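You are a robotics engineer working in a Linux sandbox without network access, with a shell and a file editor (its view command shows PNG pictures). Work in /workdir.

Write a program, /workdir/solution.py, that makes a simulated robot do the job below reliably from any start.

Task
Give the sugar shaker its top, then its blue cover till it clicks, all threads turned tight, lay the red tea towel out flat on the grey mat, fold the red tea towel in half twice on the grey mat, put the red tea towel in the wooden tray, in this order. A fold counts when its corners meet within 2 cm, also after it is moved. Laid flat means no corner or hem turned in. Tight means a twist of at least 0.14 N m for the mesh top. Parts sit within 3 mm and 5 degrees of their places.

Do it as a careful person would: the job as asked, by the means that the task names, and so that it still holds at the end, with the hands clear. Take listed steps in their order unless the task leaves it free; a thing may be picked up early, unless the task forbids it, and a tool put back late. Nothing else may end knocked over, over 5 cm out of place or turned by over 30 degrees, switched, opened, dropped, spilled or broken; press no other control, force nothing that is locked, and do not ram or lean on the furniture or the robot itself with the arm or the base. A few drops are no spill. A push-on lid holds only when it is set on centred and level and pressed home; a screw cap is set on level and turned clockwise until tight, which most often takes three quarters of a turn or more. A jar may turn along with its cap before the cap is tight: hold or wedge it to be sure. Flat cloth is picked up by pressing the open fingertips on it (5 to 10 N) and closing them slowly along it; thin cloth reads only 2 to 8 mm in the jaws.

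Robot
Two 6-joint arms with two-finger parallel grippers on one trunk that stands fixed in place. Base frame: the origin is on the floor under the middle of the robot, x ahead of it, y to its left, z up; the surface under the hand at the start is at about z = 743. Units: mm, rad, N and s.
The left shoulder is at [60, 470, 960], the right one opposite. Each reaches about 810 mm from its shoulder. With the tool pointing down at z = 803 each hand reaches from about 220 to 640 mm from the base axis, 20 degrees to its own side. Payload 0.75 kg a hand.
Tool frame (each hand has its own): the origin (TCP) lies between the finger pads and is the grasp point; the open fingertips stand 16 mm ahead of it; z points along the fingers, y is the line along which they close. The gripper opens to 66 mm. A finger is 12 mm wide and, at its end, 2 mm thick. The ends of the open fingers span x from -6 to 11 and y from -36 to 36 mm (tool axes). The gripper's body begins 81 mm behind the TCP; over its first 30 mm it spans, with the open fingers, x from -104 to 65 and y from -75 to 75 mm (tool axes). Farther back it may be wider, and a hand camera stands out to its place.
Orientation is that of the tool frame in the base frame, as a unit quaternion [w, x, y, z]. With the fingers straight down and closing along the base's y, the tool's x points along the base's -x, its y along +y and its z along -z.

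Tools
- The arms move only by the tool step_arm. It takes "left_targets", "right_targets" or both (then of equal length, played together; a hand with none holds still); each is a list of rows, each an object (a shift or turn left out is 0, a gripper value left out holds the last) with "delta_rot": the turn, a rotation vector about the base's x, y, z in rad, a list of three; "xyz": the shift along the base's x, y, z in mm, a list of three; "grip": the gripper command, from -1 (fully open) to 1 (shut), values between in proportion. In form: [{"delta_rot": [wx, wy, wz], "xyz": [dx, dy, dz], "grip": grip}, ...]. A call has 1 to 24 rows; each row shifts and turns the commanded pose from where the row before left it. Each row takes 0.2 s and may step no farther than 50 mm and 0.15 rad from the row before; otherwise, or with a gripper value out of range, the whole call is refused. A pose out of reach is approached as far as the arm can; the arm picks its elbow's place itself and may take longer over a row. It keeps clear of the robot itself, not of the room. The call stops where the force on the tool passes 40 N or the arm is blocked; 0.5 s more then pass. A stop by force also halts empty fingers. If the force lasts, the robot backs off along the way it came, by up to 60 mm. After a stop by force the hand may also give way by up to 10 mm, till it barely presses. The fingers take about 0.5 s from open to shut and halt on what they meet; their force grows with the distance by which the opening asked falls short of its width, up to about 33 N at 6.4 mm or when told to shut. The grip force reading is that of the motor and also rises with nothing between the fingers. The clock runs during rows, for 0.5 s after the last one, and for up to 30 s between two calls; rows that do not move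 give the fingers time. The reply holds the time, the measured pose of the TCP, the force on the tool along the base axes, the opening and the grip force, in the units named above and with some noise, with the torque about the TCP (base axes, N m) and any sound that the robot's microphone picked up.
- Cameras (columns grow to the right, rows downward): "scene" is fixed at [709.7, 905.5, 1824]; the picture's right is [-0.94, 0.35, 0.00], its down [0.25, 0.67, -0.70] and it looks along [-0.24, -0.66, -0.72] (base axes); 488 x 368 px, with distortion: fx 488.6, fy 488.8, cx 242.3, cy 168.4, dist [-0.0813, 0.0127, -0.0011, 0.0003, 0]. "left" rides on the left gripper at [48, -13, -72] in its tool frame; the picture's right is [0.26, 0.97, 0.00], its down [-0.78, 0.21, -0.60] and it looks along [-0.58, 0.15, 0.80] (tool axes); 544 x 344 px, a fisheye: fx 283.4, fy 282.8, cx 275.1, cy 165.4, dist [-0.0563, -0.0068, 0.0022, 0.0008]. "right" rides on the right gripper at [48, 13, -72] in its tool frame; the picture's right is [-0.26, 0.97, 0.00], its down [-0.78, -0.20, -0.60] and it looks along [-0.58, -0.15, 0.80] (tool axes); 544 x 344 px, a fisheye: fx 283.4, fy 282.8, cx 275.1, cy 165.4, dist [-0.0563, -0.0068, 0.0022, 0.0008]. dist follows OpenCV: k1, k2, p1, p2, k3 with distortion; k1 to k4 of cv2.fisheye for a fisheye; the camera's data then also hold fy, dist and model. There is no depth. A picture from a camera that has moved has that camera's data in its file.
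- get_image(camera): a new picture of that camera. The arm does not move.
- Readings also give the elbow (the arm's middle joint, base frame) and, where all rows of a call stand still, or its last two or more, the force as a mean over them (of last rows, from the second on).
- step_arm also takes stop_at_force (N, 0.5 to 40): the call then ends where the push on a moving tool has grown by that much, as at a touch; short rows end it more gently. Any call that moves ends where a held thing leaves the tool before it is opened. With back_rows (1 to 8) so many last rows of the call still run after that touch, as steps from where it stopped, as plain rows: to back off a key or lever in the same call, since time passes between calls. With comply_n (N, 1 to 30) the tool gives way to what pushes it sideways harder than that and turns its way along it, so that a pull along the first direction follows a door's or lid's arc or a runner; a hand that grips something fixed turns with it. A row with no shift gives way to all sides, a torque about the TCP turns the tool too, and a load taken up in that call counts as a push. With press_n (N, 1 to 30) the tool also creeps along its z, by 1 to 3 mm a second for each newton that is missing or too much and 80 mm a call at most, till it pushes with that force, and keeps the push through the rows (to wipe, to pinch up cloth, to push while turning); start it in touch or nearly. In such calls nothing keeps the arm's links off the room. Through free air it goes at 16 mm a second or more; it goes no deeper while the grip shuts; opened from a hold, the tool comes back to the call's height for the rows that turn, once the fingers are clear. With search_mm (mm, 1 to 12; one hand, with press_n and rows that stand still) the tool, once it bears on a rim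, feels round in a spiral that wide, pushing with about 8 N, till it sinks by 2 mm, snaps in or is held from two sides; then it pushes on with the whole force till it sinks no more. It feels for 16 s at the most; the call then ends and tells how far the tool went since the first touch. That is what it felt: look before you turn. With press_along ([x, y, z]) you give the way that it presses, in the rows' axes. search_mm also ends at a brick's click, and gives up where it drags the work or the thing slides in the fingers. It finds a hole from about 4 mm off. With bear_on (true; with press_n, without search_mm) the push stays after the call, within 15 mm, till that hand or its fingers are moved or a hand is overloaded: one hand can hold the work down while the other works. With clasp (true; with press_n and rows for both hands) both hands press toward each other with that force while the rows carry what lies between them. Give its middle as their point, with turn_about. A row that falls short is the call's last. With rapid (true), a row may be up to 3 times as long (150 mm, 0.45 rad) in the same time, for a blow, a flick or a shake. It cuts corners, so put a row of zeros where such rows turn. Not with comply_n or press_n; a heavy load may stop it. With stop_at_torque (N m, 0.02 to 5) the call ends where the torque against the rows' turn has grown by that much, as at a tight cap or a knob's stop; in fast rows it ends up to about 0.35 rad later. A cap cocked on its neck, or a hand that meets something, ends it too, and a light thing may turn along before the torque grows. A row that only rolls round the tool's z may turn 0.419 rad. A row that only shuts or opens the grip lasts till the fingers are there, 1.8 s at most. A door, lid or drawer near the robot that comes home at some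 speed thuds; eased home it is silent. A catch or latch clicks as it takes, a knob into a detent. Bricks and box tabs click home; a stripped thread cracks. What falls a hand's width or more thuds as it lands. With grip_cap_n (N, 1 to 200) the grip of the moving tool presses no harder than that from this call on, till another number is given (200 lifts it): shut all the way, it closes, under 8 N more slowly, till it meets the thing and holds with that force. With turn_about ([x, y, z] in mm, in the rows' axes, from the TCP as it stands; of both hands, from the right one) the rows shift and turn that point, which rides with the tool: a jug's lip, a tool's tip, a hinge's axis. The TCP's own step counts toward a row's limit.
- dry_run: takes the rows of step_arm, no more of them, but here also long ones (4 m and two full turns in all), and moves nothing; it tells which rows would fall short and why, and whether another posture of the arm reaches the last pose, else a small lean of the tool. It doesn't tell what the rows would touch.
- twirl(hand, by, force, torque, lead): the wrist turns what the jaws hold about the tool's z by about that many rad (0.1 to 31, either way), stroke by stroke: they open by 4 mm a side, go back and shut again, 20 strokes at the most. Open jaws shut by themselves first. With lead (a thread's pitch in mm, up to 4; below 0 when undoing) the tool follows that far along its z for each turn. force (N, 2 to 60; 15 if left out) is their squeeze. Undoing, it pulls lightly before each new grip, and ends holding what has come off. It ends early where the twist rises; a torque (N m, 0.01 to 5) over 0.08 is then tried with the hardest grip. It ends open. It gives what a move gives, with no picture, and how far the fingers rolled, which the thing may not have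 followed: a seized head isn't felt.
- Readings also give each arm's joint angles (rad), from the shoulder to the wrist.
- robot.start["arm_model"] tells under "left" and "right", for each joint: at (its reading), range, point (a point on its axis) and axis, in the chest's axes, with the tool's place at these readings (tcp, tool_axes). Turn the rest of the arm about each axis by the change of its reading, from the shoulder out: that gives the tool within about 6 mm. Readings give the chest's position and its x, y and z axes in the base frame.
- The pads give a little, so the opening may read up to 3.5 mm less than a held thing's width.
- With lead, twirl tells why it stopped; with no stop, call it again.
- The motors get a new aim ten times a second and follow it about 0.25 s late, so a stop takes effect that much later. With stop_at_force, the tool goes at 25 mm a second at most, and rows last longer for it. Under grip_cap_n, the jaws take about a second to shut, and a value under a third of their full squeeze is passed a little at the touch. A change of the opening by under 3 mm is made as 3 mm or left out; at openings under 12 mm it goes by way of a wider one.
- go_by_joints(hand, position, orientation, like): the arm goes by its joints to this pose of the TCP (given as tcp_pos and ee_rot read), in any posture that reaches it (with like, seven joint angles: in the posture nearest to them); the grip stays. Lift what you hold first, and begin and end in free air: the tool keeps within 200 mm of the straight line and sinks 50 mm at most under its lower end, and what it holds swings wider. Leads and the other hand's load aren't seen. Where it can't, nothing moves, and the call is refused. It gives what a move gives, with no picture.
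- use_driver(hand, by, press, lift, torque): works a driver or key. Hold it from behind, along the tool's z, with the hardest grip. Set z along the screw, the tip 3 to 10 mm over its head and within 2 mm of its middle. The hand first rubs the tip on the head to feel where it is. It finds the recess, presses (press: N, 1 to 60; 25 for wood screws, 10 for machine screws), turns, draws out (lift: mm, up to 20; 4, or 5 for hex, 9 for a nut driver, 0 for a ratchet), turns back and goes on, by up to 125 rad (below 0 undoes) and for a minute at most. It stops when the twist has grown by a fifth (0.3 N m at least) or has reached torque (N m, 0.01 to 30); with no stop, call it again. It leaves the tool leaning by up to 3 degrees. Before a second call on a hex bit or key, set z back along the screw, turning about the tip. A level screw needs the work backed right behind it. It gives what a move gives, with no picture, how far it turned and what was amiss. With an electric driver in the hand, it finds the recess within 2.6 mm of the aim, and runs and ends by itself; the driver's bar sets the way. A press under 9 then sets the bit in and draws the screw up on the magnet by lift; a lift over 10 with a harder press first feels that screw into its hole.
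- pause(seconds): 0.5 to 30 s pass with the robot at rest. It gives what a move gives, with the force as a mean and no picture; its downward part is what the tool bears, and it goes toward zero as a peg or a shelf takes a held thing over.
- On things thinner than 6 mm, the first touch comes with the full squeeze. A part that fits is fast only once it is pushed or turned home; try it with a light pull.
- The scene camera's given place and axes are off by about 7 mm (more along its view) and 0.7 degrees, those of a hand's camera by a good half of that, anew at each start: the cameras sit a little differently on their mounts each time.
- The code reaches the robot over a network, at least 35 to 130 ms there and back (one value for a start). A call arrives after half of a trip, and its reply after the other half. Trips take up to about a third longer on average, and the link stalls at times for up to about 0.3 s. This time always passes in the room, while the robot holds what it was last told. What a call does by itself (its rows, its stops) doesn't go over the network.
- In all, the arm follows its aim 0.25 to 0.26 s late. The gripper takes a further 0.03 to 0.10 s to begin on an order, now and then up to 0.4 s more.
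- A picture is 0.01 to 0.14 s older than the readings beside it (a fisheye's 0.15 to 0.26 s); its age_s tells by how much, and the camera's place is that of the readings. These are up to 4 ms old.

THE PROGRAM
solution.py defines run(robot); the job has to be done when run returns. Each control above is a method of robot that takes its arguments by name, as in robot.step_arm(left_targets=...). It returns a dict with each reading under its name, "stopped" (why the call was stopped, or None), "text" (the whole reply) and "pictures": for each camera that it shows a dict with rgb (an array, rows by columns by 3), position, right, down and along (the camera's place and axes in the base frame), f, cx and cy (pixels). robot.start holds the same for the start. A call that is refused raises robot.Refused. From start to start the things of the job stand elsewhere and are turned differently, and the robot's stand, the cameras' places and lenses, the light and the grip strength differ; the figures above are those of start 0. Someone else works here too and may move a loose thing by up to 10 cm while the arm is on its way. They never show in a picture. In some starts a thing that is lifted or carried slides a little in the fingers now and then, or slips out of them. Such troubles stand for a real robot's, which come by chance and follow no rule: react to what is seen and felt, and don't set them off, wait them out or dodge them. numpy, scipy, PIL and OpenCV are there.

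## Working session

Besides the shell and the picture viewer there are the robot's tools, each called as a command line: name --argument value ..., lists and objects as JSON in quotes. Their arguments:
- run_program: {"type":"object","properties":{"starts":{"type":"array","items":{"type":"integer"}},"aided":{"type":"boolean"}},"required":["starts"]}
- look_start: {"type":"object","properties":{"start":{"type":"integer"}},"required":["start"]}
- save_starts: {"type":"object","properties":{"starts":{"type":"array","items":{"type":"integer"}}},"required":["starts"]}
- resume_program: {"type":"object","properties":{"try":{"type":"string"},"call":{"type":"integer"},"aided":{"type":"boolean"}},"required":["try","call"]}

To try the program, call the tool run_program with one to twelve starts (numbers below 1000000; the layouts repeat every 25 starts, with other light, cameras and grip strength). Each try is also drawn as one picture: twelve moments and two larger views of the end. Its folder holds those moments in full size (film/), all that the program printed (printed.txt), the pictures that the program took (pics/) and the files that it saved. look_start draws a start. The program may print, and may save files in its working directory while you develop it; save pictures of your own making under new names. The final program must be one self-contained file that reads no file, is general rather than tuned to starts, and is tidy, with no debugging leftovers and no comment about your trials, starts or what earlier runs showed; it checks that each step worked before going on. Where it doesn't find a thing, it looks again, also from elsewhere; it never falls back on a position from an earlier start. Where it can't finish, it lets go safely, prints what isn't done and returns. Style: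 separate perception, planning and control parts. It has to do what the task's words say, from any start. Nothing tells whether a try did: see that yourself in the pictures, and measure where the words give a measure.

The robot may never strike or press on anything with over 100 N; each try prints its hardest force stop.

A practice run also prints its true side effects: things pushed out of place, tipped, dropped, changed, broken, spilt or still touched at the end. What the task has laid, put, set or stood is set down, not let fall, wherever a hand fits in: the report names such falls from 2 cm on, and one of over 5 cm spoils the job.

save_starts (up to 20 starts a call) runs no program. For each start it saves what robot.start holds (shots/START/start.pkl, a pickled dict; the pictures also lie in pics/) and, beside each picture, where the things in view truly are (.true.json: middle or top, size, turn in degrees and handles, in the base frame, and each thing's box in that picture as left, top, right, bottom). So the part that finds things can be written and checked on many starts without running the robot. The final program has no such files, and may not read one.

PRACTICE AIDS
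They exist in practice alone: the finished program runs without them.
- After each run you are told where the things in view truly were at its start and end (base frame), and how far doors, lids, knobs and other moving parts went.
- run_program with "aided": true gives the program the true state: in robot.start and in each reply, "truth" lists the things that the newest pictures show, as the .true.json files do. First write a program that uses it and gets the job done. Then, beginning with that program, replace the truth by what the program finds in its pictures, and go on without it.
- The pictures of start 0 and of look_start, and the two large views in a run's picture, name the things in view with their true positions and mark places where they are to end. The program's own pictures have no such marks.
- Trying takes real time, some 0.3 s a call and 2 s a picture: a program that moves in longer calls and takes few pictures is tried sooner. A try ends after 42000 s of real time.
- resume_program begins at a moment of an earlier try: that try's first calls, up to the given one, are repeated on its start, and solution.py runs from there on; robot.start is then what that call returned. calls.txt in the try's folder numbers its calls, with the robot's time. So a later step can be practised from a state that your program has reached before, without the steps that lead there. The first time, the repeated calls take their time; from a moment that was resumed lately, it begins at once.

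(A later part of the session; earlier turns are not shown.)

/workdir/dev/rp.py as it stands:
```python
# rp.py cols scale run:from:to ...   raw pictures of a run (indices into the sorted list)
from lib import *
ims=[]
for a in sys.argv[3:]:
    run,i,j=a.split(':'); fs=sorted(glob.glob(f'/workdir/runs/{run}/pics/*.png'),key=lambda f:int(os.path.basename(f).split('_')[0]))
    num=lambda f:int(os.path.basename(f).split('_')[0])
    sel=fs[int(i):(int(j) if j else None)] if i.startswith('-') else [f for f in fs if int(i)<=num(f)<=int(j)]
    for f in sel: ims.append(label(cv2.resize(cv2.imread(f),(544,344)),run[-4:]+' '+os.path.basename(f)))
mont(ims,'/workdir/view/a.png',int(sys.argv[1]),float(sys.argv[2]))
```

```bash
cd /workdir && sed -n 1,110p src/10_camera.py; cat dev/names.py; grep -n "rays" dev/lib.py dev/v4*.py dev/v5*.py dev/rp.py dev/replay.py dev/foldstat.py
```

```text
# ======================================================================================
# Perception: cameras and pictures
# ======================================================================================

class Camera:
    """One picture together with the lens and the place it was taken from."""

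    def __init__(self, picture):
        self.rgb = np.asarray(picture["rgb"], np.float32)
        axes = np.array([picture["right"], picture["down"], picture["along"]]).T
        self.pose = frame(picture["position"], Rotation.from_matrix(axes).as_matrix())
        self.focal = np.array([picture["f"], picture.get("fy", picture["f"])])
        self.centre = np.array([picture["cx"], picture["cy"]])
        self.dist = np.array(picture.get("dist", np.zeros(5)), float)
        self.fisheye = picture.get("model") == "fisheye"
        self.clear = np.ones(self.rgb.shape[:2], np.float32)

    @property
    def position(self):
        return self.pose[:3, 3]

    def placed(self, pose):
        camera = copy.copy(self)
        camera.pose = pose
        return camera

    def _fisheye_gain(self, angle):
        square, k = np.minimum(angle * angle, 2.6), self.dist
        return 1 + square * (k[0] + square * (k[1] + square * (k[2] + square * k[3])))

    def _radial_terms(self, xy):
        x, y, k = xy[..., 0], xy[..., 1], self.dist
        square = np.minimum(x * x + y * y, 2.0)
        gain = 1 + square * (k[0] + square * (k[1] + square * k[4]))
        skew = np.stack([2 * k[2] * x * y + k[3] * (square + 2 * x * x),
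                         k[2] * (square + 2 * y * y) + 2 * k[3] * x * y], -1)
        return gain[..., None], skew

    def project(self, points):
        local = (np.asarray(points, float) - self.position) @ self.pose[:3, :3]
        if self.fisheye:
            radius = np.hypot(local[..., 0], local[..., 1]) + 1e-9
            angle = np.arctan2(radius, local[..., 2])
            xy = local[..., :2] * (angle * self._fisheye_gain(angle) / radius)[..., None]
        else:
            xy = local[..., :2] / np.maximum(local[..., 2:], 1.0)
            gain, skew = self._radial_terms(xy)
            xy = xy * gain + skew
        return xy * self.focal + self.centre

    def rays(self, pixels):
        bent = (np.asarray(pixels, float) - self.centre) / self.focal
        if self.fisheye:
            radius = angle = length(bent) + 1e-9
            for _ in range(6):
                angle = radius / self._fisheye_gain(angle)
            local = np.concatenate([bent * (np.sin(angle) / radius)[..., None], np.cos(angle)[..., None]], -1)
        else:
            xy = bent
            for _ in range(6):
                gain, skew = self._radial_terms(xy)
                xy = (bent - skew) / gain
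            local = unit(np.concatenate([xy, np.ones_like(xy[..., :1])], -1))
        return local @ self.pose[:3, :3].T

    def sees(self, pixels):
        """Whether these pixels lie in the picture and are not hidden by the robot."""
        return sample(self.clear, pixels) > 0.99

    def mask(self, points):
        """Marks what the hull of these points hides."""
        pixels = np.clip(self.project(points), -3000, 3000).astype(np.int32)
        self.clear = cv2.fillPoly(self.clear.copy(), [cv2.convexHull(pixels)], 0.0)

    def mask_fingers(self, tool, opening):
        """Marks the lens's dark rim and the fingers of the tool that carries this camera."""
        self.clear = cv2.circle(np.zeros_like(self.clear), tuple(self.centre.astype(int).tolist()),
                                int(0.95 * self.focal[0]), 1.0, -1)
        edges = np.vstack([np.linspace(a, b, 5) for a, b in itertools.combinations(FINGER_HULL, 2)])
        for side in (1, -1):
            self.mask(carry(tool, (edges + [0, opening / 2, 0]) * [1, side, 1]))

    def mask_balls(self, centres, radii):
        for centre, radius in zip(centres, radii):
            sight = unit(centre - self.position)
            if sight @ self.pose[:3, 2] > 0.2:
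                across = radius * unit(np.cross(sight, [0.01, 0.02, 1.0]))
                self.mask([centre + turn(sight * angle) @ across for angle in np.arange(0, 6.2, 0.52)])


def disc(radius):
    return cv2.getStructuringElement(cv2.MORPH_ELLIPSE, (2 * int(radius) + 1,) * 2)


def sample(image, pixels):
    """Interpolated values of an image at pixels of any array shape; 0 outside of it."""
    pixels = np.asarray(pixels, np.float32)
    flat = np.clip(pixels.reshape(-1, 2), -9, 9999)
    padded = np.vstack([flat, np.zeros((-len(flat) % 512 or (0 if len(flat) else 512), 2), np.float32)])
    values = cv2.remap(image, padded.reshape(-1, 512, 2), None, cv2.INTER_LINEAR)
    return values.reshape(len(padded), -1)[:len(flat)].reshape(pixels.shape[:-1] + image.shape[2:])


class Grid:
    """A level raster over the table: rows run along x, columns along y."""

    def __init__(self, area, step):
        self.origin, self.step = np.array([area[0], area[2]]), step
        self.xy = np.stack(np.meshgrid(np.arange(area[0], area[1], step), np.arange(area[2], area[3], step),
import symtable,builtins,sys
src=open('/workdir/solution.py').read(); t=symtable.symtable(src,'s','exec')
top={s.get_name() for s in t.get_symbols() if s.is_assigned() or s.is_imported() or s.is_namespace()}
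def walk(b):
    for s in b.get_symbols():
        if s.is_global() and s.is_referenced() and s.get_name() not in top and not hasattr(builtins,s.get_name()): print('UNDEFINED',b.get_name(),s.get_name())
    for c in b.get_children(): walk(c)
walk(t)
```

resume_program --try "070_start1002" --call 210 --aided true

```text
start 1002: the program ran to its end; ended at 1026 s after 478 calls; force stops 0; side effects: none; picture: runs/075_start1002/film.png
truly, at the start (base frame, mm): shaker can middle [715.0, -313.0, 781.0], turned -80.0 degrees; mesh top middle [632.0, -449.0, 750.0], turned -73.0 degrees; blue cover middle [704.0, 203.0, 746.0], turned -128.0 degrees; red tea towel middle [428.0, 341.0, 762.0], its own corners [[390.0, 316.0, 742.0], [424.0, 228.0, 741.0], [496.0, 242.0, 770.0], [512.0, 443.0, 741.0]], 26% lying open; grey mat top [443.0, -60.0, 743.0], turned -90.0 degrees; linen tray top [414.0, -475.0, 745.0], turned -89.0 degrees; tea towel middle [68.0, 948.0, 913.0], its own corners [[-46.0, 781.0, 911.0], [-41.0, 783.0, 913.0], [-42.0, 790.0, 914.0], [-42.0, 794.0, 916.0]], 26% lying open; wooden tray middle [414.0, -475.0, 752.0], turned -89.0 degrees
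truly, at the end (base frame, mm): shaker can middle [374.0, -150.0, 784.0], turned -1.0 degrees; mesh top middle [374.0, -150.0, 825.0], turned -176.0 degrees; blue cover middle [374.0, -150.0, 835.0], turned -53.0 degrees; red tea towel middle [428.0, 341.0, 762.0], its own corners [[390.0, 316.0, 742.0], [424.0, 228.0, 741.0], [496.0, 242.0, 770.0], [512.0, 443.0, 741.0]], 26% lying open; grey mat top [443.0, -60.0, 743.0], turned -90.0 degrees; linen tray top [414.0, -475.0, 745.0], turned -89.0 degrees; wooden tray middle [414.0, -475.0, 752.0], turned -89.0 degrees
```

```bash
cd /workdir && grep -E ">>|out of reach|heard|Trace" runs/075_start1002/log.txt | sed 's/| towel.*//' | cut -c1-260
```

```text
[2 277s] >> start can [391, -107, 770] y3 t89 | top [398, -148, 771] y-175 t89 | cover [399, -157, 771] y-170 t89 
[6 282s] >> < spot_fallen_shaker (array([ 395.6, -156.7,  769. ]), np.float64(4.886921905584122)) can [391, -107, 770] y3 t89 | top [398, -148, 771] y-175 t89 | cover [399, -157, 771] y-170 t89 
[15 304s] >> joints [0.66, 0.64, 1.74, 0.7, 0.62, 1.56]
[18 306s] >> joints [0.66, 0.55, 1.74, 0.61, 0.71, 1.67]
[20 314s]    . step_arm  [19] 2.7s r p[374.8, -152.2, 826.3] F[6.1, 4.7, -6.0] M[-0.08, 0.12, 0.14] w52.6 g33.3 right hand out of reach, approached as far as the arm can: row 10 (row 10: joint 6 at its end (1 is at the shoulder); short by 6.0 mm and 0.14 rad) 
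[22 315s] >> joints [0.6, 0.42, 1.91, 0.72, 0.69, 3.06]
[23 316s]    . step_arm  [13] 0.9s r p[377.7, -152.6, 828.8] F[0.4, 1.2, -4.3] M[-0.03, -0.14, -0.01] w52.6 g33.0 right hand out of reach, approached as far as the arm can: row 1 (row 1: joint 6 at its end (1 is at the shoulder); short by 4.0 mm and 0.052 rad)
[31 331s] >> < stand_up 
[35 336s] >> < spot_fallen_shaker (array([ 336. , -160.5,  769. ]), np.float64(3.351032163829113)) can [390, -153, 770] y100 t89 | top [349, -160, 771] y-79 t89 | cover [340, -161, 771] y100 t89 
[43 357s] >> joints [0.92, 0.52, 2.0, -0.82, 0.37, -1.65]
[46 359s] >> joints [0.92, 0.42, 1.99, -0.64, 0.46, -1.85]
[49 365s] >> joints [0.4, 0.58, 2.02, 1.5, 1.02, -2.47]
[55 373s] >> < stand_up 
[60 380s] >> rescued can [375, -151, 784] y61 t0 | top [375, -151, 825] y-115 t0 | cover [375, -151, 835] y8 t0 
[74 394s] >> joints [0.8, 0.5, 1.64, 0.01, 0.97, 0.04]
[77 396s] >> joints [0.8, 0.45, 1.6, 0.0, 1.07, 0.04]
[97 433s] >> laid can [429, -184, 784] y108 t0 | top [429, -184, 825] y-68 t0 | cover [429, -184, 835] y55 t0 
[103 440s] >> rescued can [429, -184, 784] y108 t0 | top [429, -184, 825] y-68 t0 | cover [429, -184, 835] y55 t0 
[116 454s] >> joints [0.66, 0.53, 1.58, 0.0, 1.01, 0.04]
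[119 456s] >> joints [0.66, 0.48, 1.54, 0.0, 1.1, 0.05]
[138 493s] >> laid can [439, -182, 770] y-24 t89 | top [424, -220, 771] y156 t89 | cover [420, -229, 771] y160 t89 
[144 500s] >> < spot_fallen_shaker (array([ 417.6, -228.5,  769.2]), np.float64(4.328416544945937)) can [439, -182, 770] y-24 t89 | top [424, -220, 771] y156 t89 | cover [420, -229, 771] y160 t89 
[154 522s] >> joints [0.52, 0.55, 1.94, 0.8, 0.36, 1.82]
[157 524s] >> joints [0.52, 0.45, 1.93, 0.63, 0.46, 2.0]
[159 532s]    . step_arm  [14] 2.7s r p[375.5, -155.5, 825.0] F[0.1, 1.1, -0.1] M[-0.09, -0.12, -0.03] w52.2 g33.2 right hand out of reach, approached as far as the arm can: row 9 (row 9: joint 6 at its end (1 is at the shoulder); short by 2.0 mm and 0.105 rad
[161 533s] >> joints [0.5, 0.45, 1.99, 1.13, 0.75, 3.05]
[162 534s]    . step_arm  [10] 0.9s r p[375.7, -156.6, 822.8] F[-1.7, -0.6, -0.1] M[-0.12, -0.12, -0.04] w52.2 g33.6 right hand out of reach, approached as far as the arm can: row 1 (row 1: joint 6 at its end (1 is at the shoulder); short by 3.0 mm and 0.035 r
[168 543s]    . step_arm  [2, 2] 0.9s l p[341.0, 599.7, 1020.8] F[-0.4, -1.0, 0.3] M[-0.01, -0.08, 0.05] w65.9 g0.1 r p[386.0, -194.5, 860.2] F[4.7, 3.0, -3.1] M[-0.02, -0.08, -0.14] w65.9 g0.2 right hand out of reach, approached as far as the arm can: row 1 (
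[168 543s] >> < stand_up 
[169 544s]    . step_arm  [24] 1.0s r p[382.9, -196.6, 860.3] F[6.8, 0.8, -3.2] M[0.0, 0.06, 0.11] w65.9 g0.1 right hand out of reach, approached as far as the arm can: row 1 (row 1: joint 6 at its end (1 is at the shoulder); short by 4.0 mm and 0.035 rad) 
[170 548s]    . step_arm  [22] 3.0s r p[382.5, -197.1, 878.8] F[-3.8, -2.8, 0.6] M[0.1, -0.07, -0.01] w65.9 g0.0 right hand out of reach, approached as far as the arm can: row 18 (row 18: joint 5 at its end (1 is at the shoulder); short by 7.0 mm and 0.122 rad
[173 554s] >> < spot_fallen_shaker (array([324. , -52. , 769.2]), np.float64(3.07177948351002)) can [377, -54, 770] y84 t89 | top [336, -54, 771] y-95 t89 | cover [327, -53, 771] y-90 t89 
[180 572s] >> joints [1.1, 0.73, 1.55, -0.6, 0.75, -1.51]
[183 574s] >> joints [1.09, 0.65, 1.54, -0.55, 0.83, -1.59]
[186 580s] >> joints [0.41, 0.58, 2.02, 1.51, 1.02, -2.47]
[193 590s] >> < stand_up 
[198 597s] >> rescued can [378, -150, 784] y-71 t0 | top [378, -150, 825] y112 t0 | cover [378, -150, 835] y-124 t0 
[211 610s] >> joints [0.79, 0.49, 1.65, 0.0, 0.97, 0.04]
[214 612s] >> joints [0.8, 0.45, 1.61, 0.0, 1.08, 0.04]
[233 646s] >> laid can [668, -310, 767] y6 t89 | top [663, -269, 768] y-174 t89 | cover [662, -260, 768] y5 t89 
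[238 654s] >> < spot_fallen_shaker (array([ 659.6, -261.5,  769. ]), np.float64(1.6755160819145565)) can [669, -310, 767] y6 t89 | top [665, -269, 768] y-174 t89 | cover [663, -260, 768] y5 t89 
[245 671s] >> joints [0.28, 1.09, 0.74, 0.0, 1.08, -1.35]
[248 673s] >> joints [0.28, 1.04, 0.7, 0.0, 1.18, -1.35]
[251 678s] >> joints [0.88, 0.48, 1.78, -0.24, 0.74, -0.31]
[258 689s] >> < stand_up 
[262 694s] >> < spot_fallen_shaker (array([ 374.2, -113.8,  769. ]), np.float64(1.3962634015954636)) can [369, -164, 770] y-9 t89 | top [375, -123, 771] y171 t89 | cover [377, -114, 771] y-10 t89 
[268 709s] >> joints [0.9, 0.86, 1.29, -0.21, 1.38, -0.38]
[271 711s] >> joints [0.9, 0.78, 1.28, -0.2, 1.47, -0.4]
[274 716s] >> joints [0.4, 0.6, 2.01, 1.52, 1.05, -2.5]
[281 726s] >> < stand_up 
[286 733s] >> rescued can [376, -151, 784] y-3 t0 | top [376, -151, 825] y-179 t0 | cover [376, -151, 835] y-56 t0 
[299 746s] >> joints [0.79, 0.48, 1.66, 0.01, 0.97, 0.03]
[302 748s] >> joints [0.79, 0.43, 1.62, 0.01, 1.07, 0.03]
[322 784s] >> laid can [414, 94, 770] y131 t89 | top [446, 121, 771] y-49 t89 | cover [453, 127, 771] y130 t89 
[327 792s] >> < spot_fallen_shaker (array([451.5, 126.8, 769. ]), np.float64(0.6981317007977318)) can [414, 94, 770] y131 t89 | top [446, 121, 771] y-49 t89 | cover [453, 127, 771] y130 t89 
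[334 808s] >> joints [0.62, 0.88, 1.22, 0.51, 1.18, 1.22]
[337 810s] >> joints [0.62, 0.82, 1.2, 0.48, 1.26, 1.27]
[341 818s] >> joints [0.42, 0.61, 1.96, 1.51, 1.06, -2.37]
[348 828s] >> < stand_up 
[353 834s] >> rescued can [369, 136, 784] y17 t0 | top [369, 136, 825] y-159 t0 | cover [369, 136, 835] y-36 t0 
[366 847s] >> joints [0.82, 0.51, 1.61, 0.04, 1.01, 0.12]
[369 849s] >> joints [0.82, 0.46, 1.58, 0.03, 1.1, 0.12]
[385 879s] >> laid can [390, -159, 770] y-48 t89 | top [421, -132, 771] y132 t89 | cover [427, -126, 771] y-50 t89 
[390 884s] >> < spot_fallen_shaker (array([ 423.9, -126.3,  769.2]), np.float64(0.6981317007977318)) can [390, -159, 770] y-48 t89 | top [421, -132, 771] y132 t89 | cover [427, -126, 771] y-50 t89 
[396 898s] >> joints [0.75, 0.97, 1.07, 0.04, 1.54, 0.09]
[399 901s] >> joints [0.75, 0.91, 1.05, 0.03, 1.64, 0.09]
[402 906s] >> joints [0.39, 0.6, 2.01, 1.51, 1.06, -2.48]
[409 917s] >> < stand_up 
[414 924s] >> rescued can [374, -150, 784] y-2 t0 | top [374, -150, 825] y-178 t0 | cover [374, -150, 835] y-54 t0 
[427 936s] >> joints [0.8, 0.48, 1.66, 0.01, 0.96, 0.04]
[430 938s] >> joints [0.8, 0.44, 1.63, 0.0, 1.06, 0.04]
[447 974s] >> laid can [615, -335, 767] y92 t89 | top [574, -337, 768] y-88 t89 | cover [564, -337, 768] y90 t89 
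[453 982s] >> < spot_fallen_shaker (array([ 560.6, -337.5,  768.8]), np.float64(3.2114058236695664)) can [615, -335, 767] y92 t89 | top [574, -337, 768] y-88 t89 | cover [564, -337, 768] y90 t89 
[461 1002s] >> joints [0.28, 0.72, 1.57, -0.22, 0.39, -2.7]
[464 1005s] >> joints [0.28, 0.65, 1.56, -0.19, 0.49, -2.74]
[467 1011s] >> joints [0.4, 0.57, 2.0, 1.47, 1.02, -2.44]
[473 1019s] >> < stand_up 
[478 1025s] >> rescued can [374, -150, 784] y-1 t0 | top [374, -150, 825] y-176 t0 | cover [374, -150, 835] y-53 t0 
```

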